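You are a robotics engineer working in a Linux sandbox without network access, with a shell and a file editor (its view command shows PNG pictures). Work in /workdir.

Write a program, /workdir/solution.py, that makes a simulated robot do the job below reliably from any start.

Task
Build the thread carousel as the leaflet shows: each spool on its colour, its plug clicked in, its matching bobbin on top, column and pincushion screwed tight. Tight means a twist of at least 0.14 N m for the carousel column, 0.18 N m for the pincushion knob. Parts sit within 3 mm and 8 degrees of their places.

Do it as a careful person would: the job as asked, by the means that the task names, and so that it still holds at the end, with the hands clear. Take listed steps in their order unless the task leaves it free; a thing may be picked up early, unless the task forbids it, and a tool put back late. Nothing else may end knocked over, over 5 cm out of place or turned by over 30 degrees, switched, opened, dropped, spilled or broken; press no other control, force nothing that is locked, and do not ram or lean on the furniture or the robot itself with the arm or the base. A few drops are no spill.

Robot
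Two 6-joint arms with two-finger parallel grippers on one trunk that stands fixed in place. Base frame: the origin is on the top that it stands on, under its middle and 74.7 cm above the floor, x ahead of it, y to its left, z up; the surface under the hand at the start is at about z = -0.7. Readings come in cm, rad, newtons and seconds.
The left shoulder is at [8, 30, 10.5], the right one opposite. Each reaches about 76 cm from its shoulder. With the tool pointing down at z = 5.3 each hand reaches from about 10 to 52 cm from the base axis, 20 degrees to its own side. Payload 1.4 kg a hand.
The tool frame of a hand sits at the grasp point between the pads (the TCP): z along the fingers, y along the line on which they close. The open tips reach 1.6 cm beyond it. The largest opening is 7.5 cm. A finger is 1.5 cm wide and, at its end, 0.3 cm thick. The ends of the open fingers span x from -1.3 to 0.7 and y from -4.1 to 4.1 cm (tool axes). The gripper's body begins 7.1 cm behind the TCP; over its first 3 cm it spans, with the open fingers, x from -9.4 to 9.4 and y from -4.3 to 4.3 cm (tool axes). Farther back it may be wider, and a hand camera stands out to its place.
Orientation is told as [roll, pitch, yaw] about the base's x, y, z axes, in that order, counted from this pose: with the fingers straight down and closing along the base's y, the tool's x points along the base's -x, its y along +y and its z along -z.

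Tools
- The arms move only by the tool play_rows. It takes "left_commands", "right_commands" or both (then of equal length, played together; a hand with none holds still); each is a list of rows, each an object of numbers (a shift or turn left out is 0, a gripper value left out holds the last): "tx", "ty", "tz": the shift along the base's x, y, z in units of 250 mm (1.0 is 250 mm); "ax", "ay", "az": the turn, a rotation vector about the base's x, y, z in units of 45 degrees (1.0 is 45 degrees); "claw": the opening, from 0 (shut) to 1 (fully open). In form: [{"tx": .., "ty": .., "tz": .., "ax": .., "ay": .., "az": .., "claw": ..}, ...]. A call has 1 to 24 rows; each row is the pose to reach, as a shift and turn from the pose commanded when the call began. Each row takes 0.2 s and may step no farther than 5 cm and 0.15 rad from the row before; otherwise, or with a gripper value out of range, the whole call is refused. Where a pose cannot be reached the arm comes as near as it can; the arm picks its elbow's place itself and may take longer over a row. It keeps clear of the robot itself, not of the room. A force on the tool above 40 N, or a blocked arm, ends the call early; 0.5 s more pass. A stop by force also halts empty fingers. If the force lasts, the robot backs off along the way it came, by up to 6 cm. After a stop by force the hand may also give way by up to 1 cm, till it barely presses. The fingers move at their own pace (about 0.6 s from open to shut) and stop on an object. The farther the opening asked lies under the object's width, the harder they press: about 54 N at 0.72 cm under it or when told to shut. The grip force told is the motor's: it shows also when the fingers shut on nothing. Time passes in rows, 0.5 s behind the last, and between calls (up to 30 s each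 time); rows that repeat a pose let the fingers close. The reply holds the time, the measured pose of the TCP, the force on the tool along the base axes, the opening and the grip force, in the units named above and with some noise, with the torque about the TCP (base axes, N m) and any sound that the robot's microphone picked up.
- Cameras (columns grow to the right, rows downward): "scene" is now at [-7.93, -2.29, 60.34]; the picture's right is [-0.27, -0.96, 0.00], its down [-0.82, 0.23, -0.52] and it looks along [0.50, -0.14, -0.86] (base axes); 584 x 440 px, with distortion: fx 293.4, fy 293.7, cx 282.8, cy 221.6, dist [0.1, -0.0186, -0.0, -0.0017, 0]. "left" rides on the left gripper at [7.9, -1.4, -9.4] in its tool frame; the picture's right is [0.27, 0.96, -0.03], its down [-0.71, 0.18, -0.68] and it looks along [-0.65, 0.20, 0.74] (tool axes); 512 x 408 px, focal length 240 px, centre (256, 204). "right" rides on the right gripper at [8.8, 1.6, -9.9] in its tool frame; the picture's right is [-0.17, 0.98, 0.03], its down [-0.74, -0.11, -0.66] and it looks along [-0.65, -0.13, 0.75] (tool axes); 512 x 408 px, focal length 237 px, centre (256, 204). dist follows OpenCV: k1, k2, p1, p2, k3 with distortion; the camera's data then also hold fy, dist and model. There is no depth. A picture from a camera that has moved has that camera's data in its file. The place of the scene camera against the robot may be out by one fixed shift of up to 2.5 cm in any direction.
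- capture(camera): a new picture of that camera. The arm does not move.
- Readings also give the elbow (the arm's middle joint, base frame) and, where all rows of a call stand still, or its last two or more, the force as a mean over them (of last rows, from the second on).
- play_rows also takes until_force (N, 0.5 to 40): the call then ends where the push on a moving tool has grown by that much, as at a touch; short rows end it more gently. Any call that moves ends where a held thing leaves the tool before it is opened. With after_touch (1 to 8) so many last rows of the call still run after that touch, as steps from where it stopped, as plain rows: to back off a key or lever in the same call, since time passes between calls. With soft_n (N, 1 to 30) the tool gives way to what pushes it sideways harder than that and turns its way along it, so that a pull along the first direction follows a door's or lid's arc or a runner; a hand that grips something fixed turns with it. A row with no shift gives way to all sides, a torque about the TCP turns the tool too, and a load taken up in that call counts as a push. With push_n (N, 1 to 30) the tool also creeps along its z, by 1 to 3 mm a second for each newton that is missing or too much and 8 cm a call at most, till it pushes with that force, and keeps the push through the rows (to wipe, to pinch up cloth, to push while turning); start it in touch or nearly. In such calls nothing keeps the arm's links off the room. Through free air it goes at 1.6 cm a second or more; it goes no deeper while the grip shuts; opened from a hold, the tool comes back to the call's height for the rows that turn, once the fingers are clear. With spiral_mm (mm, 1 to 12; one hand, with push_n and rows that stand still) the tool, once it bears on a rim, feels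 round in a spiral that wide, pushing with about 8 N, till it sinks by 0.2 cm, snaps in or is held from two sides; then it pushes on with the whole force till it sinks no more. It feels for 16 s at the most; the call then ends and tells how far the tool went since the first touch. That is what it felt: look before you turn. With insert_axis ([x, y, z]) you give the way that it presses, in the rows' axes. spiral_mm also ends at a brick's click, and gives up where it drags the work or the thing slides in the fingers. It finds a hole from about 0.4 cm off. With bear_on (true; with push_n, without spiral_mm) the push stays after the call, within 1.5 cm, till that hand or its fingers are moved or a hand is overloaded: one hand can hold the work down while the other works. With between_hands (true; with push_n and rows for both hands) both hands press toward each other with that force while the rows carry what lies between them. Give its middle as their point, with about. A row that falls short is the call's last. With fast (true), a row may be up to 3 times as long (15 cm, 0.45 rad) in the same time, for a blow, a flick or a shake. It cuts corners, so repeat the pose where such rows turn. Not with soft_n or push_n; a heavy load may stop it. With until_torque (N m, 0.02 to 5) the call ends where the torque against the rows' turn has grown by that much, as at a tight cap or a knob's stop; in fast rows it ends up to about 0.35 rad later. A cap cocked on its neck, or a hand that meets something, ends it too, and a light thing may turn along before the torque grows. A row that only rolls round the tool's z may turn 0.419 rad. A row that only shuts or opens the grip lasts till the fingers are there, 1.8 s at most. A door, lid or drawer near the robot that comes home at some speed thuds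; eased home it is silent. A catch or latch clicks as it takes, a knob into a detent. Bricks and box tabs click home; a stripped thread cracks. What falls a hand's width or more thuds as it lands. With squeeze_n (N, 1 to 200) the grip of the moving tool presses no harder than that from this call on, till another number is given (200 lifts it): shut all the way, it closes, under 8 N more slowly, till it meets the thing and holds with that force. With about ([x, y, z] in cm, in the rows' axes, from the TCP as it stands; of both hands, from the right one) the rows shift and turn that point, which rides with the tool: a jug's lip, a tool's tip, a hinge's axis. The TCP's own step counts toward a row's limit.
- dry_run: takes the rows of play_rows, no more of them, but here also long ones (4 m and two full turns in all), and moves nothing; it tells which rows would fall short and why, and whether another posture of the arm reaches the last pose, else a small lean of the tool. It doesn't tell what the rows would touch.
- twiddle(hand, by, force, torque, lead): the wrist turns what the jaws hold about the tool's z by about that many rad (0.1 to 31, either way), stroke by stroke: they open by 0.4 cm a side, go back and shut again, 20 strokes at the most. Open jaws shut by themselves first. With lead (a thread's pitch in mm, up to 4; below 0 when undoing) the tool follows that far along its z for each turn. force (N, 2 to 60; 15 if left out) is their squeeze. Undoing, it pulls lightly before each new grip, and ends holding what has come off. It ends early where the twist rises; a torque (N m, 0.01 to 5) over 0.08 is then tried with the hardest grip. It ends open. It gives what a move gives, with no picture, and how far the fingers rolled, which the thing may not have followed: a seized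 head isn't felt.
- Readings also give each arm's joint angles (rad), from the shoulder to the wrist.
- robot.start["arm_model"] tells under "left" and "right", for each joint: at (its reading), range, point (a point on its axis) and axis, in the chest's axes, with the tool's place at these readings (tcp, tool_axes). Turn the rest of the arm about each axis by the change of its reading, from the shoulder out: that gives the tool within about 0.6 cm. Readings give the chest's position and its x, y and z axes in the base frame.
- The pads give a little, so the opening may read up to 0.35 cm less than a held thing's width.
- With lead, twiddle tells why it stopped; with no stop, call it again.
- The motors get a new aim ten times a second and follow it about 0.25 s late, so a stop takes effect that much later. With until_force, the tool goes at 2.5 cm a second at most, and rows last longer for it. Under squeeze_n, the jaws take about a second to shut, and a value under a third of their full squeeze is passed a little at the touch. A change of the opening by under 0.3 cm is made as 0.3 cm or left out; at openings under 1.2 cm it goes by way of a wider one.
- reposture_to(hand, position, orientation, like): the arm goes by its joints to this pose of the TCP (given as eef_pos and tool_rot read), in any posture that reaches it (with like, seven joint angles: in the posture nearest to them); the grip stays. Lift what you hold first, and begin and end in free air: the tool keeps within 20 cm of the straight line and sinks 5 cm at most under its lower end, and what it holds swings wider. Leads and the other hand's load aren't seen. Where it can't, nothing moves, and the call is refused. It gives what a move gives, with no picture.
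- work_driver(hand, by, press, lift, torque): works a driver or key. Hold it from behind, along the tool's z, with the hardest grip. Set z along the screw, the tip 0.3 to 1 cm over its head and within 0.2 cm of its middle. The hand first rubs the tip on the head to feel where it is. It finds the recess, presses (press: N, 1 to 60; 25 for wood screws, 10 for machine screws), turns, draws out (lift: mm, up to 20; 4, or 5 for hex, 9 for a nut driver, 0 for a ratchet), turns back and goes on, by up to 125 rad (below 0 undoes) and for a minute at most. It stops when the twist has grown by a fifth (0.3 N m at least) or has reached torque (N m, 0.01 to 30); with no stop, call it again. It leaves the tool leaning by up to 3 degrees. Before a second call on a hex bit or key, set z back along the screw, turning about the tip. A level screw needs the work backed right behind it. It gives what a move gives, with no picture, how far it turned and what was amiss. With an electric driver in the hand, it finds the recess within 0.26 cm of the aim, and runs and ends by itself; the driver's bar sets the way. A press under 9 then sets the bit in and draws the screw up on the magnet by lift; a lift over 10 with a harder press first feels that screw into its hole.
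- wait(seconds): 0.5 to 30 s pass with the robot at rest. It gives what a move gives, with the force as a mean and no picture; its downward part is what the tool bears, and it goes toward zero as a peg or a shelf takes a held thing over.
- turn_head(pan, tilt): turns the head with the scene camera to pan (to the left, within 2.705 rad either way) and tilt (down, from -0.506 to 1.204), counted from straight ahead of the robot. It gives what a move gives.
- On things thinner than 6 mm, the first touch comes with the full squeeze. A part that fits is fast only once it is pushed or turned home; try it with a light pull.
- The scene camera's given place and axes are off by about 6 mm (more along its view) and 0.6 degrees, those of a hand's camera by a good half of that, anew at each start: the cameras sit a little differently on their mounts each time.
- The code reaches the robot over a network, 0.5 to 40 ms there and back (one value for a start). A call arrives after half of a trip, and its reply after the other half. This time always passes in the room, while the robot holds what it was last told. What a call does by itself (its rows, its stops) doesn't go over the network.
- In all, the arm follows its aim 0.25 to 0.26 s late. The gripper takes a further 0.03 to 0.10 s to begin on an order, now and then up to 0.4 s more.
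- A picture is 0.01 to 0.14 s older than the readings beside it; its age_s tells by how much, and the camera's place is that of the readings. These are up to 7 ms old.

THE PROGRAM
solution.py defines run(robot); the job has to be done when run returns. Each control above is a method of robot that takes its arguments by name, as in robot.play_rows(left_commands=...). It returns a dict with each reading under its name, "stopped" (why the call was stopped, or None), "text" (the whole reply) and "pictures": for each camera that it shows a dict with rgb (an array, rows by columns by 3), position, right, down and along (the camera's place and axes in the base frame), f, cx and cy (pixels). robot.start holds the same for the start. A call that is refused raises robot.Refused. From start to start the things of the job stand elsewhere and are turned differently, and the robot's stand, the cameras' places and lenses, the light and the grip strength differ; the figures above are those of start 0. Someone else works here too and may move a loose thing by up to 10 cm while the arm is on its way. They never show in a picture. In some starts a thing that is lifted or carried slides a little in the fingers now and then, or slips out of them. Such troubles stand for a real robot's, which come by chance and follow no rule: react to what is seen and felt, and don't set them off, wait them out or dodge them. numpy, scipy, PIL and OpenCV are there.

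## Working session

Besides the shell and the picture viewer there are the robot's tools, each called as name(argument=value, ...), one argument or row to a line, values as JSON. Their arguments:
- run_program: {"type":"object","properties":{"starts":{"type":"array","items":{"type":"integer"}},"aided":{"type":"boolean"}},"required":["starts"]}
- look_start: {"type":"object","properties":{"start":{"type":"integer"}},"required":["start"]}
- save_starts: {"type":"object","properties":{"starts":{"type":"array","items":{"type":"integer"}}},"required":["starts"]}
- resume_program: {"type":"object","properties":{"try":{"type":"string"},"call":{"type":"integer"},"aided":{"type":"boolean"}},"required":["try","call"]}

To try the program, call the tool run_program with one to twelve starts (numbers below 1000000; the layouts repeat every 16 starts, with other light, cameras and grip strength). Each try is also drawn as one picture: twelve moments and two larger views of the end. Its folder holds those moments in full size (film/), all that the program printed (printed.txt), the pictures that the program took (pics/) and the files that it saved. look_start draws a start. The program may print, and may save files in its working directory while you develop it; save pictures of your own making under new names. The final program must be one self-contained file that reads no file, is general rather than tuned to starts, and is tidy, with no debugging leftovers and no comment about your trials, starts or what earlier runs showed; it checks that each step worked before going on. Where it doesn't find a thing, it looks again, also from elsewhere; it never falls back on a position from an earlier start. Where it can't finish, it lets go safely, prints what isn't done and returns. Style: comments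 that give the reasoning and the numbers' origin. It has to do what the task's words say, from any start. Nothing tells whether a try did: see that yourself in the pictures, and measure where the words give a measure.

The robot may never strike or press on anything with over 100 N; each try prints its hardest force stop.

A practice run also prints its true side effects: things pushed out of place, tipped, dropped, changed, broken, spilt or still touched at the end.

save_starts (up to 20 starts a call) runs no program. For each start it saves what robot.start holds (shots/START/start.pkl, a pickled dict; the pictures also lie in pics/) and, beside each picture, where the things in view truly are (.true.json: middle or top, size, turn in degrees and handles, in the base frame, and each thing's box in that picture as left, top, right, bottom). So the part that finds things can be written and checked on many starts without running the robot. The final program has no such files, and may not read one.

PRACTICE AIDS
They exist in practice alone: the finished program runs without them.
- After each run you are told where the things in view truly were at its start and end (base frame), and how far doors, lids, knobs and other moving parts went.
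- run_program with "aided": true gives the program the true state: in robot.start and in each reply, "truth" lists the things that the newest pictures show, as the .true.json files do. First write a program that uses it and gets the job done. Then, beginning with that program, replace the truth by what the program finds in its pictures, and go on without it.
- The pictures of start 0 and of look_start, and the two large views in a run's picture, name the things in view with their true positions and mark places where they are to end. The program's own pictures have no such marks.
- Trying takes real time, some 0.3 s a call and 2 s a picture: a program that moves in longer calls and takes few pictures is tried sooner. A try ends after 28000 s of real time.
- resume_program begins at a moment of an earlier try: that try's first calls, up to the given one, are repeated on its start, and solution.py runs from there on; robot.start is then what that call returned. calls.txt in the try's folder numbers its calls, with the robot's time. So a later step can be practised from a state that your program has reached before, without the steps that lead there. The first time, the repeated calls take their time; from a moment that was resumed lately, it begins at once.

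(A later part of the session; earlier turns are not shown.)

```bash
        under = [solid for solid in solids if solid.distance(np.r_[spot[:2], solid.pose.p[2]]) < 0]
        around = [solid for solid in solids if solid not in under] + arm.other.limbs(arm.other.rest)
        free = np.minimum(arm.clearance(low[able], around, gap), arm.clearance(high[able], around, gap))
        balls = arm.shape(gap).balls
        points = np.array([hands[k](balls[:, :3]) for k in able])
        over = np.min([solid.distance(points) for solid in under], 0) - balls[:, 3]
        free = np.minimum(free, over[:, balls[:, 2] < -3].min(1) - 0.2)  # the tips are meant to come near what is under
        cost = (0.6 / np.clip(free, 0.1, 3) + 0.1 / np.minimum(margin[able], 0.5) + 0.1 * low[able, 5] ** 2
                + 0.7 * (1 + rise[able]) + 0.03 * max(norm(spot - arm.foot) - 42, 0))
        costs[able] = np.where((free > 0.2) & (over.min(1) > 0.04), cost, np.inf)
    return costs


def grasps(arm, thing, pose, grips, lift, solids):
    """For each of the grips that will do, the best grasp of a thing at a pose."""
    if upright(pose):
        directions = heading(np.arange(24) * 15 * DEG)
        grips = [grip for grip in grips if grip.axis[2] < -0.2 and abs(grip.axis[1]) < 0.2]
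    else:
        directions = np.outer([1, -1], unit(np.cross(EZ, pose.axis)))
    frames, found = [square(pose, across) for across in directions], {}
    for gap, group in itertools.groupby(grips, lambda grip: opening(thing, grip)):
        group = list(group)
        hands = [frame @ back for back in (grip.inv for grip in group) for frame in frames]
        costs = hand_costs(arm, hands, gap, lift, pose.p, solids).reshape(len(group), -1)
        costs += arm.rig.chance.uniform(0, max(thing.setbacks - 1, 0), costs.shape)  # don't keep failing in the same way
        found.update({grip: Grasp(arm, thing, grip, directions[row.argmin()], row.min())
                      for grip, row in zip(group, costs) if row.min() < np.inf})
    return found


def best_pair(picks, places):
    """Cost, pick and place of the best way to carry in one grip, from each arm's grasps at both ends."""
    pairs = [(pick[grip].cost + place[grip].cost, pick[grip], place[grip])
             for pick, place in zip(picks, places) for grip in pick if grip in place]
    return min(pairs, key=lambda pair: pair[0], default=(np.inf, None, None))


def stopovers(rig, thing, takers, solids):
    """Resting poses on free parts of the mat, within easy reach of the arms that are to take the thing from there."""
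    start, spots = thing.pose or thing.last, rig.stand(lattice(60, 3) + 12 * EX) * [1, 1, 0]
    spots = spots[rig.on_mat(spots) & (rig.stand.inv(spots)[:, 0] > 11) & (np.abs(rig.stand.inv(spots)[:, 1]) < 42)]
    size = max(thing.shape.radius, thing.shape.height / 2 * (not upright(start)))
    room = np.min([solid.distance(spots + 0.5 * EZ) for solid in solids[1:]], 0) - size
    poses = []
    for arm in takers:
        far = np.maximum(norm(spots - arm.other.foot) - 42, 0) * (norm(start.p - arm.foot) > 50)
        worth = np.minimum(room, 7) - 0.2 * np.abs(norm(spots - arm.foot) - 29) - 0.3 * far - 0.05 * norm(spots - start.p)
        worth[room < 2.5] = -np.inf
        for _ in range(7):
            spot = spots[worth.argmax()]
            if worth.max() > -np.inf:
                worth[norm(spots - spot) < 7] = -np.inf
                pose = Pose(spot + start.p[2] * EZ, start.R)
                poses += [pose.turned(yaw * DEG * EZ, spot) for yaw in range(0, 1 if upright(pose) else 360, 20)]
    return poses


def next_carry(rig, thing, goal, lift):
    """The next carry on a thing's way to a goal: the pick, the place, and the stopover (None if it goes straight).

    A stopover on the mat hands it to the other arm, or turns it so that one grip can then stand it up.
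    """
    solids = rig.obstacles([thing])
    skews = (0, 30, -30, 90) if thing.kind == 'plug' else (0,)
    grips = [grip_of(thing, lean, skew) for skew in skews for lean in LEANS if upright(thing.pose) or abs(lean) >= 20]

    def at(pose, choices=(grips, grips), lift=4):
        return [grasps(arm, thing, pose, choice, lift, solids) for arm, choice in zip(rig.arms, choices)]

    picks, places = at(thing.pose), at(goal, lift=lift)
    for grasp in (grasp for pick in picks for grasp in pick.values()):
        grasp.cost += 1.5 * (abs(grasp.grip.axis[1]) > 0.2)  # a skewed grip is for where no square one is good
    best = (*best_pair(picks, places), None)
    if best[0] > (2.6 if upright(thing.pose) else 3.4) and any(picks):  # else two carries can't be the easier way
        for pose in stopovers(rig, thing, [arm for arm, place in zip(rig.arms, places) if place], solids):
            onward = min(best_pair(at(pose, places), places)[0], 20)  # with no way on, a second stopover may help
            if onward + 1.2 < best[0]:
                cost, pick, place = best_pair(picks, at(pose, picks))
                best = min(best, (0.7 * cost + onward + 0.5, pick, place, pose), key=lambda way: way[0])
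    note('plan', thing, best[0], *(best[1] and (best[1].arm.side, best[1].cost, best[2].cost, np.arctan2(best[1].grip.axis[0], -best[1].grip.axis[2]) / DEG, best[1].grip.axis[1]) or ()), best[3] and best[3].p)
    if best[1] is None:
        raise NoWay(f'neither hand can carry the {thing}')
    return best[1:]
E
cat > src/80_hand.py <<'E'


# ---------------------------------------------------------------- seeking, taking and putting down

def look_over(rig, spot, distance, avoid=None):
    """A picture of a spot from above, by the nearer hand that can take one."""
    for arm in sorted(rig.arms, key=lambda arm: norm(arm.foot - spot)):
        arm.other.park()
        view = arm.look_at(spot, distance, avoid)
        if view:
            return view
    raise NoWay('neither camera can look there')


def seek(rig, thing):
    """Looks for a missing thing: from two sides where it was last, then all over the mat."""
    views = []
    while thing.last and not thing.pose and len(views) < 2:
        avoid = unit(thing.last.p - views[0].pose.p) if views else None
        views.append(look_over(rig, thing.last.p, 36 if thing.kind == 'base' else 29, avoid))
        rig.bench.find_all(views, [thing])
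    if not thing.pose:
        views += rig.survey(rig.chance.uniform(-0.3, 0.3))
        rig.bench.review(views)
        rig.bench.find_all(views, [thing])
    note('SEEK', thing, len(views), thing.pose and (thing.score, thing.pose.p, thing.pose.axis), thing.last and thing.last.p)
    if not thing.pose:
        raise Setback(f'the {thing} is not to be found')


def hover(arm, pose, heights, gap=None):
    """Travels to above a pose, at the first of the heights that the arm reaches. The other arm makes way first."""
    postures = arm.postures([pose.shifted(height * EZ) for height in heights])
    able = arm.margin(postures) > 0.03
    if not able.any():
        raise NoWay(f'the {arm.side} arm does not reach there')
    arm.other.park()
    arm.travel(postures[able.argmax()], gap)


def pick(grasp):
    arm, thing, bench = grasp.arm, grasp.thing, grasp.arm.rig.bench
    gap = opening(thing, grasp.grip)
    hover(arm, grasp.hand(thing.pose), (6, 4), gap)
    for lift in (2.2, 0):
        view = arm.look()
        bench.follow(thing, view)
        arm.settle(grasp.hand(thing.pose).shifted(lift * EZ))
    note('at grasp', (arm.pose.inv @ thing.pose).p - grasp.grip.p)
    arm.fingers(0, 200)
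    note('gap', arm.gap, arm.value('gripper_force'))
    thing.leave()
    if arm.gap < 0.4 * gap:  # each kind fills half its opening or more
        arm.fingers(gap)
        raise Setback(f'the fingers missed the {thing}')
    # The pads centre it and square it; along them it stays as it was.
    grip = arm.pose.inv @ thing.last
    axis = unit(grip.axis * [1, 0, 1] + grasp.grip.axis * EY)
    arm.held, arm.grip = thing, square(Pose((grip.p[0], grasp.grip.p[1], grip.p[2]), swing(EZ, axis)), grasp.grip.R[:, 1])
    arm.glide(arm.pose.shifted(3 * EZ))


def see_grip(arm, view):
    """Measures how the thing lies in the fingers. One picture can't tell how far off it is, so that is kept."""
    hand, shape = view.pose @ arm.camera.inv, arm.held.shape
    was, axes = hand @ arm.grip, hand.R @ swing(EZ, unit((arm.grip.p - arm.camera.p) * [1, 0, 1]))
    slid = view.search(shape, [was.turned(angle * DEG * axes[:, 1], hand(0.9 * EZ)) for angle in range(-24, 25, 6)],
                       np.outer(np.arange(-1.2, 1.21, 0.06), axes[:, 0]))[0][1]
    kept, slid = (fit([view], shape, pose, [0.08, 0.05, 0, 0.05, 0.1, 0.05], axes=axes, reaches=(4, 3, 2, 1.5, 1.5))
                  for pose in (was, slid))
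    pose = slid if view.scores(shape, slid)[0] > view.scores(shape, kept)[0] + 0.08 else kept
    note('SLID' if pose is slid or norm(pose.p - was.p) > .12 else 'grip', arm.held, view.scores(shape, kept)[0], view.scores(shape, slid)[0], (pose.p - was.p) @ hand.R, turn_of(swing(was.axis, pose.axis)) @ hand.R / DEG, arm.gap)
    arm.grip = square(hand.inv @ pose, arm.grip.R[:, 1])


def let_go(arm, lift):
    gap, arm.held = opening(arm.held, arm.grip), None
    arm.fingers(gap)
    arm.glide(arm.pose.shifted(lift * EZ), 0.8)


def put_down(grasp, pose):
    arm, thing = grasp.arm, grasp.thing
    hover(arm, grasp.hand(pose), (3,))
    see_grip(arm, arm.look())
    hand = square(pose, grasp.across) @ arm.grip.inv
    arm.settle(hand.shifted(0.3 * EZ))
    arm.sink(hand.shifted(-0.2 * EZ))
    thing.pose = pose
    let_go(arm, 3.5)


def set_aside(arm):
    """Puts what a hand holds back on the mat, lying as it lay."""
    thing, solids = arm.held, arm.rig.obstacles()
    ways = [(grasp, pose) for pose in stopovers(arm.rig, thing, [arm], solids)
            for grasp in grasps(arm, thing, pose, [arm.grip], 3, solids).values()]
    if not ways:
        raise NoWay(f'there is no place to put the {thing} down')
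    put_down(*min(ways, key=lambda way: way[0].cost))


def recover(rig):
    """After a setback: draws the hands up out of the work and empties them."""
    for arm in rig.arms:
        if not arm.held and arm.value('gripper_force') > 3:
            arm.fingers(arm.gap + 1.6)
        if arm.clearance(arm.posture[None], rig.obstacles(), load=arm.load())[0] < 2:
            arm.glide(arm.pose.shifted(3.5 * EZ), 0.8)
    if not rig.bench.base.pose:
        seek(rig, rig.bench.base)
    for arm in rig.arms:
        if arm.held:
            set_aside(arm)
E
cat > src/90_build.py <<'E'


# ---------------------------------------------------------------- building

# For each kind, its height over the seat (cm) where it meets its post, where it is surely past the post's chamfer, and
# where only the thread or the click is left.
DEPTHS = {'column': (1.15, 0.8, 0.5), 'spool': (2.4, 1.95, 0), 'plug': (1.44, 1.0, 0.45), 'bobbin': (1.3, 0.85, 0),
          'thimble': (1.6, 1.1, 0), 'dish': (1.45, 1.0, 0), 'knob': (1.05, 0.9, 0.7)}
PITCH = 0.125  # both studs are M8


class Slot:
    """A part's place on the carousel, on top of another part or at a point of the base's deck."""

    def __init__(self, kind, paint=None, at=None, under=None, over=0.0):
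        self.kind, self.paint, self.under = kind, paint, under
        self.foot = at if under is None else under.foot + over * EZ
        self.seat = Pose(self.foot + KINDS[kind][0].height / 2 * EZ)
        self.depth, self.entered, self.short = DEPTHS[kind]
        self.thing, self.done = None, False

    def __str__(self):
        return f'{self.paint} {self.kind}' if self.paint else self.kind

    @property
    def spool(self):
        """The spool that this place rides on, if any: it has a millimetre of play on its pin."""
        return self.under and (self.under.thing if self.under.kind == 'spool' else self.under.spool)

    @property
    def height(self):
        """How far its thing is over the seat."""
        return self.thing.seat.p[2] - self.seat.p[2]

    def takes(self, thing):
        return thing.kind == self.kind and not thing.seat and (self.kind not in ('spool', 'bobbin') or thing.paint == self.paint)


def leaflet_steps(paints):
    """The slots in the leaflet's order, given the colours of the base's discs."""
    column = Slot('column', at=DECK * EZ)
    spools = [Slot('spool', paint, at=post) for paint, post in zip(paints, POSTS[1:])]
    plugs = [Slot('plug', spool.paint, under=spool, over=4.5 - 1.44) for spool in spools]
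    bobbins = [Slot('bobbin', plug.paint, under=plug, over=2.4) for plug in plugs]
    dish = Slot('dish', under=column, over=8.8)
    return [column, *spools, *plugs, *bobbins, Slot('thimble', at=POSTS[0]), dish, Slot('knob', under=dish, over=0.4)]


def see_carousel(arm):
    view = arm.look()
    arm.rig.bench.follow_carousel(view)
    return view


def measure(slot, view):
    """Checks that a slot's thing is on its post, if need be from a second side, and notes how high it sits."""
    rig, thing = view.arm.rig, slot.thing
    score, pose = rig.bench.sighted(thing, view, 0.05, 0.8)
    if score < 0.3:  # an empty post scores about 0.1
        view = look_over(rig, thing.pose.p, 24, unit(thing.pose.p - view.pose.p))
        rig.bench.follow_carousel(view)
        score, pose = rig.bench.sighted(thing, view, 0.05, 0.8)
    note('height', slot, score, pose.p[2] - slot.seat.p[2])
    if score < 0.3:
        thing.leave()
        rig.bench.seat(thing, None)
        slot.thing, slot.done = None, False
        raise Setback(f'the {thing} is not on its post')
    rig.bench.seat(thing, slot.seat.shifted(max(pose.p[2] - slot.seat.p[2], 0) * EZ))
    return slot.height


def fit_on(grasp, slot):
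    """Lowers the held thing onto its post as far as it goes in this grip, and lets go."""
    arm, thing, bench = grasp.arm, grasp.thing, grasp.arm.rig.bench
    foot, clear = thing.shape.at(0), slot.depth + 0.4
    seat = square(bench.base.pose @ slot.seat, grasp.across)

    def hand(height):
        return seat.shifted(height * EZ) @ arm.grip.inv

    def offset():
        return (arm.pose @ arm.grip)(foot) - seat(foot)

    def lower(height):
        """Whether it goes down to a height. A plug's stem is a tight fit that takes some 6 N."""
        for stir in (0, 0.25):  # where it stands on the post's chamfer, a small circle lets it drop
            arm.sink(hand(height - 0.45 * (thing.kind != 'plug')), stir=stir)
            if thing.kind == 'plug':
                arm.push(arm.postures([hand(height - 0.2)])[0], 8)
            note('lower', stir, offset(), height, arm.value('ft_force'))
            if offset()[2] < height:
                return True
        return False

    hover(arm, hand(clear), (2.5, 1.6, 0.8))
    # Thing and post are lined up in one picture. Its error lies along the line of sight, so that is where to try next.
    for dodge in (0, 0.2, -0.2, 0.4, -0.4):
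        for tries_left in (3, 2, 1, 0):
            view = see_carousel(arm)
            see_grip(arm, view)
            seat = square(bench.base.pose @ slot.seat, grasp.across)
            if slot.spool:
                seat.p[:2] = bench.sighted(slot.spool, view, 0.1, 0)[1].p[:2]
            seat.p += dodge * unit((seat.p - view.pose.p) * [1, 1, 0])
            note('align', dodge, offset() - clear * EZ, (arm.pose @ arm.grip).axis, err(arm))
            if not tries_left or norm(offset()[:2]) < 0.1 and abs(offset()[2] - clear) < 0.3:
                break
            arm.settle(hand(clear))
        if lower(slot.entered):
            break
        arm.settle(hand(clear))
    else:
        raise Setback(f'the {thing} does not go onto its post')
    if slot.entered > slot.short + 0.25 and not lower(slot.short + 0.25) and not slot.short:
        raise Setback(f'the {thing} sticks on its post')
    if thing.kind == 'plug':
        arm.push(arm.posture, 0)
    bench.seat(thing, slot.seat.shifted(slot.short * EZ))
    slot.thing = thing
    let_go(arm, 3)


def press(rig, slot):
    """Holds a plug by its pin and pushes on its collar until it clicks."""
    plug, solids, gap = slot.thing, rig.obstacles([slot.thing]), 2.2
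    hands = [square(plug.pose, across) @ grip_of(plug, lean, height=3.05).inv
             for lean in (0, -10, -20, -30) for across in heading(np.arange(24) * 15 * DEG)]
    options = []
    for arm in rig.arms:
        # The wrist's motors are weak, so the push has to pass close by their axes.
        levers = [norm(arm.chain.jacobian(q, arm.chain.tool(q)[0])[3:, 2]) for q in arm.postures(hands)]
        costs = hand_costs(arm, hands, gap, 2.5, plug.pose.p, solids) + 0.15 * np.array(levers)
        options.append((costs.min(), arm, plug.pose.inv @ hands[costs.argmin()]))
    cost, arm, hold = min(options, key=lambda option: option[0])
    note('press', cost, arm.side)
    if cost == np.inf:
        raise NoWay(f'neither hand can press the {slot}')
    hover(arm, plug.pose @ hold, (3.5, 2.5), gap)
    measure(slot, see_carousel(arm))
    arm.settle(plug.pose @ hold)
    arm.fingers(0, 200)
    start = arm.aimed
    for force in (12, 17, 22, 27, 31):  # push fits take up to 25 N, and friction eats a few
        arm.push(start, force)
        note('push', force, arm.gap, arm.value('ft_force'), arm.pose.p - (plug.pose @ hold).p, rig.sounds)
        if rig.clicked:
            break
    arm.push(start, 0)
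    arm.fingers(gap)
    arm.glide(arm.pose.shifted(2.5 * EZ))
    if measure(slot, see_carousel(arm)) > (0.25 if rig.clicked else 0.1):
        raise Setback(f'the {slot} has not clicked in')


def stroke_for(rig, thing):
    """The arm, grip and clockwise run of finger directions that turn a thing on the middle stud farthest at one go."""
    best, solids, yaws = (0, None), rig.obstacles([thing]), np.arange(72, 0, -1) * 5 * DEG
    for arm, lean in itertools.product(rig.arms, (0, -10, -20, -30, -40, -50)):
        grip = grip_of(thing, lean, height=8.45 if thing.kind == 'column' else None)
        hands = [square(thing.pose, across) @ grip.inv for across in heading(yaws)]
        costs = hand_costs(arm, hands, PINCH[thing.kind][2], 0.3, thing.pose.p, solids)
        first = costs.argmax()
        good = np.r_[np.roll(costs < 2.2, -first), False]
        ends = np.nonzero(~good)[0]
        k = np.diff(ends).argmax()
        run = yaws[first] - np.arange(ends[k] + 1, ends[k + 1]) * 5 * DEG
        worth = min(len(run), 36) + 0.3 * lean - 0.1 * norm(thing.pose.p - arm.foot)
        if len(run) > 10 and (best[1] is None or worth > best[0]):
            entry = square(thing.pose, heading(run.mean())).shifted(4 * EZ) @ grip.inv
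            if arm.margin(arm.postures([entry]))[0] > 0.04:
                best = (worth, (arm, grip, run))
    if best[1] is None:
        raise NoWay(f'neither hand can turn the {thing}')
    return best[1]


def screw(rig, slot):
    """Turns the column or the knob down its stud, stroke by stroke, and tightens it."""
    thing, gap = slot.thing, PINCH[slot.kind][2]
    arm, grip, yaws = stroke_for(rig, thing)
    first, middle, last = yaws[0], yaws.mean(), yaws[-1]
    note('stroke', arm.side, grip.axis, np.ptp(yaws) / DEG)

    def hand(yaw):
        return square(thing.pose, heading(yaw)) @ grip.inv

    def yaw():
        return middle + wrap(np.arctan2(arm.pose.R[1, 1], arm.pose.R[0, 1]) - middle)

    def arc(start, end, step):
        return [hand(angle) for angle in np.linspace(start, end, int(abs(end - start) / step) + 2)]

    def tighten():
        """Whether steps of 2 degrees with the hardest grip bring the twist up to twice what is asked."""
        start, twists = yaw(), []
        arm.fingers(0, 200)
        for step in range(1, 8):
            arm.follow([arm.pose, hand(start - 0.03 * step)])
            twists.append(arm.twist())
            note('tighten', twists[-1], arm.value('moment'), ((arm.aimed - arm.posture) * 1000).round())
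            if twists[-1] > 0.36 and step > 2:
                return True
        return np.mean(twists[-3:]) > 0.27  # the base turned along; that still is half as much again as is asked

    hover(arm, hand(middle), (4,), gap)
    measure(slot, see_carousel(arm))
    arm.settle(hand(middle))
    for stroke in range(int(2 * np.pi * (slot.height + 0.3) / PITCH / (first - last)) + 3):
        arm.follow(arc(yaw(), first, 0.3), fast=True)
        if stroke % 3 == 0:
            measure(slot, see_carousel(arm))
        arm.settle(hand(first))
        arm.fingers(0, 36 / thing.shape.radius)  # with a friction of 0.45, the pads then slip at about 0.3 N m
        with contextlib.suppress(Setback):  # the stop at the seat
            arm.follow(arc(first, last, 0.13), until_torque=0.25)
        note('turned', (first - yaw()) / DEG, arm.gap, arm.value('gripper_force'), arm.twist())
        rig.bench.seat(thing, slot.seat.shifted(max(slot.height - PITCH * (first - yaw()) / 2 / np.pi, 0) * EZ))
        tight = (yaw() > last + 0.035 or slot.height == 0) and tighten()
        arm.fingers(gap)
        if tight:
            break
    arm.follow(arc(yaw(), middle, 0.3), fast=True)
    arm.glide(hand(middle).shifted(4 * EZ), 0.8)
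    if measure(slot, see_carousel(arm)) > 0.2 or not tight:
        raise Setback(f'the {thing} is not screwed home')


def fill(rig, slot):
    """Brings a part to its slot and fastens it there."""
    bench = rig.bench
    thing = slot.thing or min(filter(slot.takes, bench.things), key=lambda thing: (thing.setbacks, not thing.pose))
    try:
        for _ in range(4):
            if slot.thing:
                break
            if not thing.pose:
                seek(rig, thing)
            if thing.kind == 'plug':  # its two ends are told apart only from close above
                bench.follow(thing, look_over(rig, thing.pose.p, 19), np.radians([0, 180, 20, -20, 40, -40]))
            goal = (bench.base.pose @ slot.seat).shifted(slot.short * EZ)
            take, place, stopover = next_carry(rig, thing, goal, slot.depth + 1.3 - slot.short)
            pick(take)
            if stopover:
                put_down(place, stopover)
            else:
                rig.sounds.clear()
                fit_on(place, slot)
        if not slot.thing:
            raise Setback(f'the {thing} gets no nearer to its place')
        if slot.kind == 'plug':
            press(rig, slot)
        elif slot.short:
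            screw(rig, slot)
        elif measure(slot, see_carousel(min(rig.arms, key=lambda arm: norm(arm.pose.p - thing.pose.p)))) > 0.25:
            raise Setback(f'the {thing} sits too high')
    except Setback:
        thing.setbacks += 1
        raise
    bench.seat(thing, slot.seat)
    slot.done = True


def persist(rig, action, *arguments):
    """Tries a step up to eight times, with the hands drawn back and emptied after each setback."""
    for attempt in range(8):
        try:
            if attempt:
                recover(rig)
            return action(rig, *arguments)
        except Setback as setback:
            print(f'Setback: {setback}.')
            note('SETBACK', setback)
    raise Setback('giving up')


def run(robot):
    rig, slots = Rig(robot), leaflet_steps(THREADS)
    try:
        views = rig.set_up()
        rig.bench.find_all(views, rig.bench.things)
        for thing in rig.bench.things:
            if not thing.pose:  # what isn't known can't be kept clear of
                with contextlib.suppress(Setback):
                    seek(rig, thing)
        if not rig.bench.base.pose:
            raise Setback('the base is not to be found')
        slots = leaflet_steps(rig.bench.disc_paints(views))
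        for slot in slots:
            checkpoint(rig, slot, slots)
            persist(rig, fill, slot)
    except Setback as setback:
        print(f'Stopped: {setback}.')
        with contextlib.suppress(Setback):
            recover(rig)
    for arm in rig.arms:
        with contextlib.suppress(Setback):
            arm.park()
    undone = [str(slot) for slot in slots if not slot.done]
    print(f'Not done: {", ".join(undone)}.' if undone else 'The carousel is built.')
E
python3 - <<'E'
exec(open('dev/ed.py').read())
sub('00',"import copy","import contextlib\nimport copy")
sub('50',"""        self.leaflet = None
""","""        self.leaflet, self.chance = None, np.random.default_rng(0)
""","""    @property
    def desk(self):""","""    @property
    def clicked(self):
        return any('snap' in sound or 'click' in sound for sound in self.sounds)

    @property
    def desk(self):""")
sub('40','''    @staticmethod
    def shiver(''','''    def twist(self):
        """The clockwise twist on what the hand grips (N m): the mean of the torque told and of what the roll joint's lag
        behind its aim amounts to. Both hold about 0.08 N m of the joint's own friction."""
        return (self.value('moment')[2] + STIFFNESS[5] * (self.aimed - self.posture)[5] / -self.pose.axis[2]) / 2 - 0.08

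    @staticmethod
    def shiver(''')
sub('dev/rec.py',"if k not in ('shape', 'tilts')}","if k not in ('shape', 'tilts', 'drawn')}",
"def checkpoint(rig, label=''):\n","def checkpoint(rig, label='', slots=None):\n    if slots: rig.extra = [s.paint for s in slots[1:5]], [(s.thing and rig.bench.things.index(s.thing), s.done) for s in slots]\n",
"    rig.fixtures = [","    rig.chance = np.random.default_rng(0)\n    for t in rig.bench.fitted:\n        if rig.bench.base.pose: rig.bench.seat(t, t.seat)\n    rig.fixtures = [")
open('dev/rec.py','a').write('''
def err(arm):
    """true less believed place of the held thing, against the base"""
    T = REC and REC.truth or []; rig = arm.rig; b = [t for t in T if t['name'] == 'carousel base']; p = (arm.pose @ arm.grip).p - rig.bench.base.pose.p - 2.2 * EZ
    E = [rig.stand.R @ np.subtract(t['centre'], b[0]['centre']) - p for t in T if b and t['name'].endswith(arm.held.kind)]
    return ('err', min(E, key=norm))[1] if E else ''
def resume(robot, upto=99):
    rig = restore(robot); slots = leaflet_steps(rig.extra[0])
    for s, (k, d) in zip(slots, rig.extra[1]): s.thing, s.done = k and rig.bench.things[k], d
    for s in slots[:upto]:
        if not s.done: checkpoint(rig, s, slots); persist(rig, fill, s)
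    for a in rig.arms: a.park()
''')
sub('dev/t19.py',"B.find_all(views)","B.find_all(views,B.things)")
E
cat > dev/dry.py <<'E'
"""the whole job on each surveyed layout with a kinematic stand-in and perfect eyes"""
exec(open('/workdir/dev/lib.py').read())
import types
RUNS=sorted(glob.glob('/workdir/runs/0[02][93]_start1??'),key=lambda r:int(r[-3:])%16)
def world(run):
    f=f'/workdir/tmp/found{run[-3:]}.pkl'
    rig,views,T=surveyed(run); B=rig.bench
    if not os.path.exists(f):
        B.find_all(views,B.things); pickle.dump(([(t.pose.p,t.pose.R) for t in B.things],B.disc_paints(views)),open(f,'wb'))
    P,paints=pickle.load(open(f,'rb'))
    for t,p in zip(B.things,P): t.pose=Pose(*p)
    fk=Fake(0); fk.state={**rig.robot.start,'stopped':None}; rig.robot=fk; rig.state.update(fk.state)
    return rig,paints
LOG=[]
def note(*a):
    if a[0]=='plan': LOG.append(f'{a[1].kind[:2]}{a[2]:.1f}'+(f'{a[3][0]}{a[6]:.0f}'+('s%.0f'%(np.arcsin(np.clip(a[7],-1,1))/DEG))*(abs(a[7])>.2)+'>'*(a[8] is not None)+f'({a[4]:.1f},{a[5]:.1f})'*(max(a[4:6])>2) if len(a)>4 else f'@{a[1].pose.p[:2].round()}'))
    if a[0]=='stroke': LOG.append(f'S{a[1][0]}{np.arcsin(a[2][0])/DEG:.0f}/{a[3]:.0f}')
    if a[0]=='press' and a[1]>1.3: LOG.append(f'P{a[1]:.1f}')
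    if a[0]=='SETBACK': LOG.append(f'!!{a[1]}!!')
def err(a): pass
Arm.look=lambda s:types.SimpleNamespace(arm=s,pose=s.pose@s.camera)
Bench.follow=Bench.follow_carousel=see_grip=lambda *a:None
Bench.sighted=lambda s,t,v,p,r:(1,t.pose)
Arm.twist=lambda s:1
def _fingers(s,gap,squeeze=None): s.rig.robot.state[s.side+'_finger_gap']=s.rig.state[s.side+'_finger_gap']=gap or max(s.gap-1.6,.4)
Arm.fingers=_fingers
_play=Arm.play
def _p(s,postures,gap=None,**o):
    if gap: _fingers(s,gap)
    m=s.chain.margin(np.array(postures)).min()
    if m<-.01: LOG.append(f'[limit {m:.2f} {sys._getframe(2).f_code.co_name}]')
    _play(s,postures,gap,**o)
Arm.play=_p
def _push(s,q,f):
    if f>15:
        s.rig.sounds.append('snap'); t=[t for t in s.rig.bench.fitted if t.kind=='plug' and t.seat.p[2]>7.2][0]; s.rig.bench.seat(t,t.seat.shifted(-.45*EZ))
Arm.push=_push
def job(rig,paints):
    global print; print=lambda *a:None; LOG.clear()
    try:
        for a in rig.arms: a.travel(a.rest,WIDEST)
        for s in leaflet_steps(paints): persist(rig,fill,s)
        for a in rig.arms: a.park()
    except Setback as e: LOG.append(f'FAILED {e}')
    del print
if __name__=='__main__':
  for run in RUNS:
    if len(sys.argv)>1 and str(int(run[-3:])%16) not in sys.argv[1:]: continue
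    rig,paints=world(run); t0=time.process_time(); job(rig,paints)
    print(f'L{int(run[-3:])%16}',''.join(p[0] for p in paints),f"{rig.state['clock']:.0f}s cpu{time.process_time()-t0:.0f}",*LOG,flush=True)
E
(python3 dev/dry.py 0 1 2 3 4 5 6 7 > tmp/d1.txt 2>&1 &  python3 dev/dry.py 8 9 11 12 13 14 15 > tmp/d2.txt 2>&1; wait); cat tmp/d1.txt tmp/d2.txt | cut -c1-700
```

```text
Traceback (most recent call last):
  File "/workdir/dev/dry.py", line 49, in <module>
    rig,paints=world(run); t0=time.process_time(); job(rig,paints)
               ~~~~~^^^^^
  File "/workdir/dev/dry.py", line 9, in world
    B.find_all(views,B.things); pickle.dump(([(t.pose.p,t.pose.R) for t in B.things],B.disc_paints(views)),open(f,'wb'))
                                               ^^^^^^^^
AttributeError: 'NoneType' object has no attribute 'p'
Traceback (most recent call last):
  File "/workdir/dev/dry.py", line 49, in <module>
    rig,paints=world(run); t0=time.process_time(); job(rig,paints)
                                                   ~~~^^^^^^^^^^^^
  File "/workdir/dev/dry.py", line 42, in job
    for s in leaflet_steps(paints): persist(rig,fill,s)
                                    ~~~~~~~^^^^^^^^^^^^
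  File "/workdir/src/90_build.py", line 270, in persist
    return action(rig, *arguments)
  File "/workdir/src/90_build.py", line 242, in fill
    take, place, stopover = next_carry(rig, thing, goal, slot.depth + 1.3 - slot.short)
                            ~~~~~~~~~~^^^^^^^^^^^^^^^^^^^^^^^^^^^^^^^^^^^^^^^^^^^^^^^^^
  File "/workdir/src/70_plan.py", line 134, in next_carry
    note('plan', thing, best[0], *(best[1] and (best[1].arm.side, best[1].cost, best[2].cost, np.arctan2(best[1].grip.axis[0], -best[1].grip.axis[2]) / DEG, best[1].grip.axis[1]) or ()), best[3] and best[3].p)
    ~~~~^^^^^^^^^^^^^^^^^^^^^^^^^^^^^^^^^^^^^^^^^^^^^^^^^^^^^^^^^^^^^^^^^^^^^^^^^^^^^^^^^^^^^^^^^^^^^^^^^^^^^^^^^^^^^^^^^^^^^^^^^^^^^^^^^^^^^^^^^^^^^^^^^^^^^^^^^^^^^^^^^^^^^^^^^^^^^^^^^^^^^^^^^^^^^^^^^^^^^^^^^
  File "/workdir/dev/dry.py", line 16, in note
    if a[0]=='plan': LOG.append(f'{a[1].kind[:2]}{a[2]:.1f}'+(f'{a[3][0]}{a[6]:.0f}'+('s%.0f'%(np.arcsin(np.clip(a[7],-1,1))/DEG))*(abs(a[7])>.2)+'>'*(a[8] is not None)+f'({a[4]:.1f},{a[5]:.1f})'*(max(a[4:6])>2) if len(a)>4 else f'@{a[1].pose.p[:2].round()}'))
                                                                                     ~~~~~~~~~~~~~~~~~~~~~~~~~~~~~~~~~~~~~~~~~~~~~^^~~~~~~~~~~~~~
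TypeError: can't multiply sequence by non-int of type 'numpy.bool'
```

```bash
cd /workdir && wc -l src/* dev/*.py && cat dev/dry.py && cat dev/build.sh
```

```text
   112 src/00_head.py
   162 src/10_shapes.py
   268 src/20_view.py
   121 src/30_kin.py
   365 src/40_arm.py
   136 src/50_rig.py
   247 src/60_bench.py
   137 src/70_plan.py
   114 src/80_hand.py
   300 src/90_build.py
    26 dev/an1.py
    62 dev/arm0.py
    32 dev/base0.py
    50 dev/dry.py
     7 dev/ed.py
    40 dev/fitfinger.py
    18 dev/fitleaf.py
    56 dev/fitparts.py
    31 dev/fitshape.py
    64 dev/grid0.py
    45 dev/kin0.py
   122 dev/lib.py
    16 dev/mont.py
   103 dev/rec.py
     8 dev/t1.py
    16 dev/t10.py
    13 dev/t11.py
    19 dev/t12.py
     9 dev/t13.py
    15 dev/t14.py
    22 dev/t15.py
    17 dev/t16.py
    13 dev/t17.py
    10 dev/t18.py
    15 dev/t19.py
     4 dev/t2.py
    21 dev/t3.py
    24 dev/t4.py
     7 dev/t5.py
    11 dev/t6.py
    20 dev/t7.py
    22 dev/t8.py
    10 dev/t9.py
    10 dev/t_yaw.py
    33 dev/x_1.py
     9 dev/x_2.py
    16 dev/x_3.py
    12 dev/x_4.py
    20 dev/x_lib.py
    20 dev/x_model.py
     4 dev/x_survey.py
  3034 total
"""the whole job on each surveyed layout with a kinematic stand-in and perfect eyes"""
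exec(open('/workdir/dev/lib.py').read())
import types
RUNS=sorted(glob.glob('/workdir/runs/0[02][93]_start1??'),key=lambda r:int(r[-3:])%16)
def world(run):
    f=f'/workdir/tmp/found{run[-3:]}.pkl'
    rig,views,T=surveyed(run); B=rig.bench
    if not os.path.exists(f):
        B.find_all(views,B.things); pickle.dump(([(t.pose.p,t.pose.R) for t in B.things],B.disc_paints(views)),open(f,'wb'))
    P,paints=pickle.load(open(f,'rb'))
    for t,p in zip(B.things,P): t.pose=Pose(*p)
    fk=Fake(0); fk.state={**rig.robot.start,'stopped':None}; rig.robot=fk; rig.state.update(fk.state)
    return rig,paints
LOG=[]
def note(*a):
    if a[0]=='plan': LOG.append(f'{a[1].kind[:2]}{a[2]:.1f}'+(f'{a[3][0]}{a[6]:.0f}'+('s%.0f'%(np.arcsin(np.clip(a[7],-1,1))/DEG))*(abs(a[7])>.2)+'>'*(a[8] is not None)+f'({a[4]:.1f},{a[5]:.1f})'*(max(a[4:6])>2) if len(a)>4 else f'@{a[1].pose.p[:2].round()}'))
    if a[0]=='stroke': LOG.append(f'S{a[1][0]}{np.arcsin(a[2][0])/DEG:.0f}/{a[3]:.0f}')
    if a[0]=='press' and a[1]>1.3: LOG.append(f'P{a[1]:.1f}')
    if a[0]=='SETBACK': LOG.append(f'!!{a[1]}!!')
def err(a): pass
Arm.look=lambda s:types.SimpleNamespace(arm=s,pose=s.pose@s.camera)
Bench.follow=Bench.follow_carousel=see_grip=lambda *a:None
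Bench.sighted=lambda s,t,v,p,r:(1,t.pose)
Arm.twist=lambda s:1
def _fingers(s,gap,squeeze=None): s.rig.robot.state[s.side+'_finger_gap']=s.rig.state[s.side+'_finger_gap']=gap or max(s.gap-1.6,.4)
Arm.fingers=_fingers
_play=Arm.play
def _p(s,postures,gap=None,**o):
    if gap: _fingers(s,gap)
    m=s.chain.margin(np.array(postures)).min()
    if m<-.01: LOG.append(f'[limit {m:.2f} {sys._getframe(2).f_code.co_name}]')
    _play(s,postures,gap,**o)
Arm.play=_p
def _push(s,q,f):
    if f>15:
        s.rig.sounds.append('snap'); t=[t for t in s.rig.bench.fitted if t.kind=='plug' and t.seat.p[2]>7.2][0]; s.rig.bench.seat(t,t.seat.shifted(-.45*EZ))
Arm.push=_push
def job(rig,paints):
    global print; print=lambda *a:None; LOG.clear()
    try:
        for a in rig.arms: a.travel(a.rest,WIDEST)
        for s in leaflet_steps(paints): persist(rig,fill,s)
        for a in rig.arms: a.park()
    except Setback as e: LOG.append(f'FAILED {e}')
    del print
if __name__=='__main__':
  for run in RUNS:
    if len(sys.argv)>1 and str(int(run[-3:])%16) not in sys.argv[1:]: continue
    rig,paints=world(run); t0=time.process_time(); job(rig,paints)
    print(f'L{int(run[-3:])%16}',''.join(p[0] for p in paints),f"{rig.state['clock']:.0f}s cpu{time.process_time()-t0:.0f}",*LOG,flush=True)
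#!/bin/bash
# build.sh final | [experiment.py] [checkpoint.pkl]
cd /workdir
if [ "$1" = final ]; then python3 dev/strip.py; else cat src/*.py dev/rec.py > solution.py
for f in "$@"; do case $f in *.pkl) python3 -c "import base64,sys;print('import base64\nCK=pickle.loads(base64.b64decode(%r))'%base64.b64encode(open('$f','rb').read()))" >> solution.py;; *) cat $f >> solution.py;; esac; done; fi
python3 -m py_compile solution.py && wc -l solution.py
```

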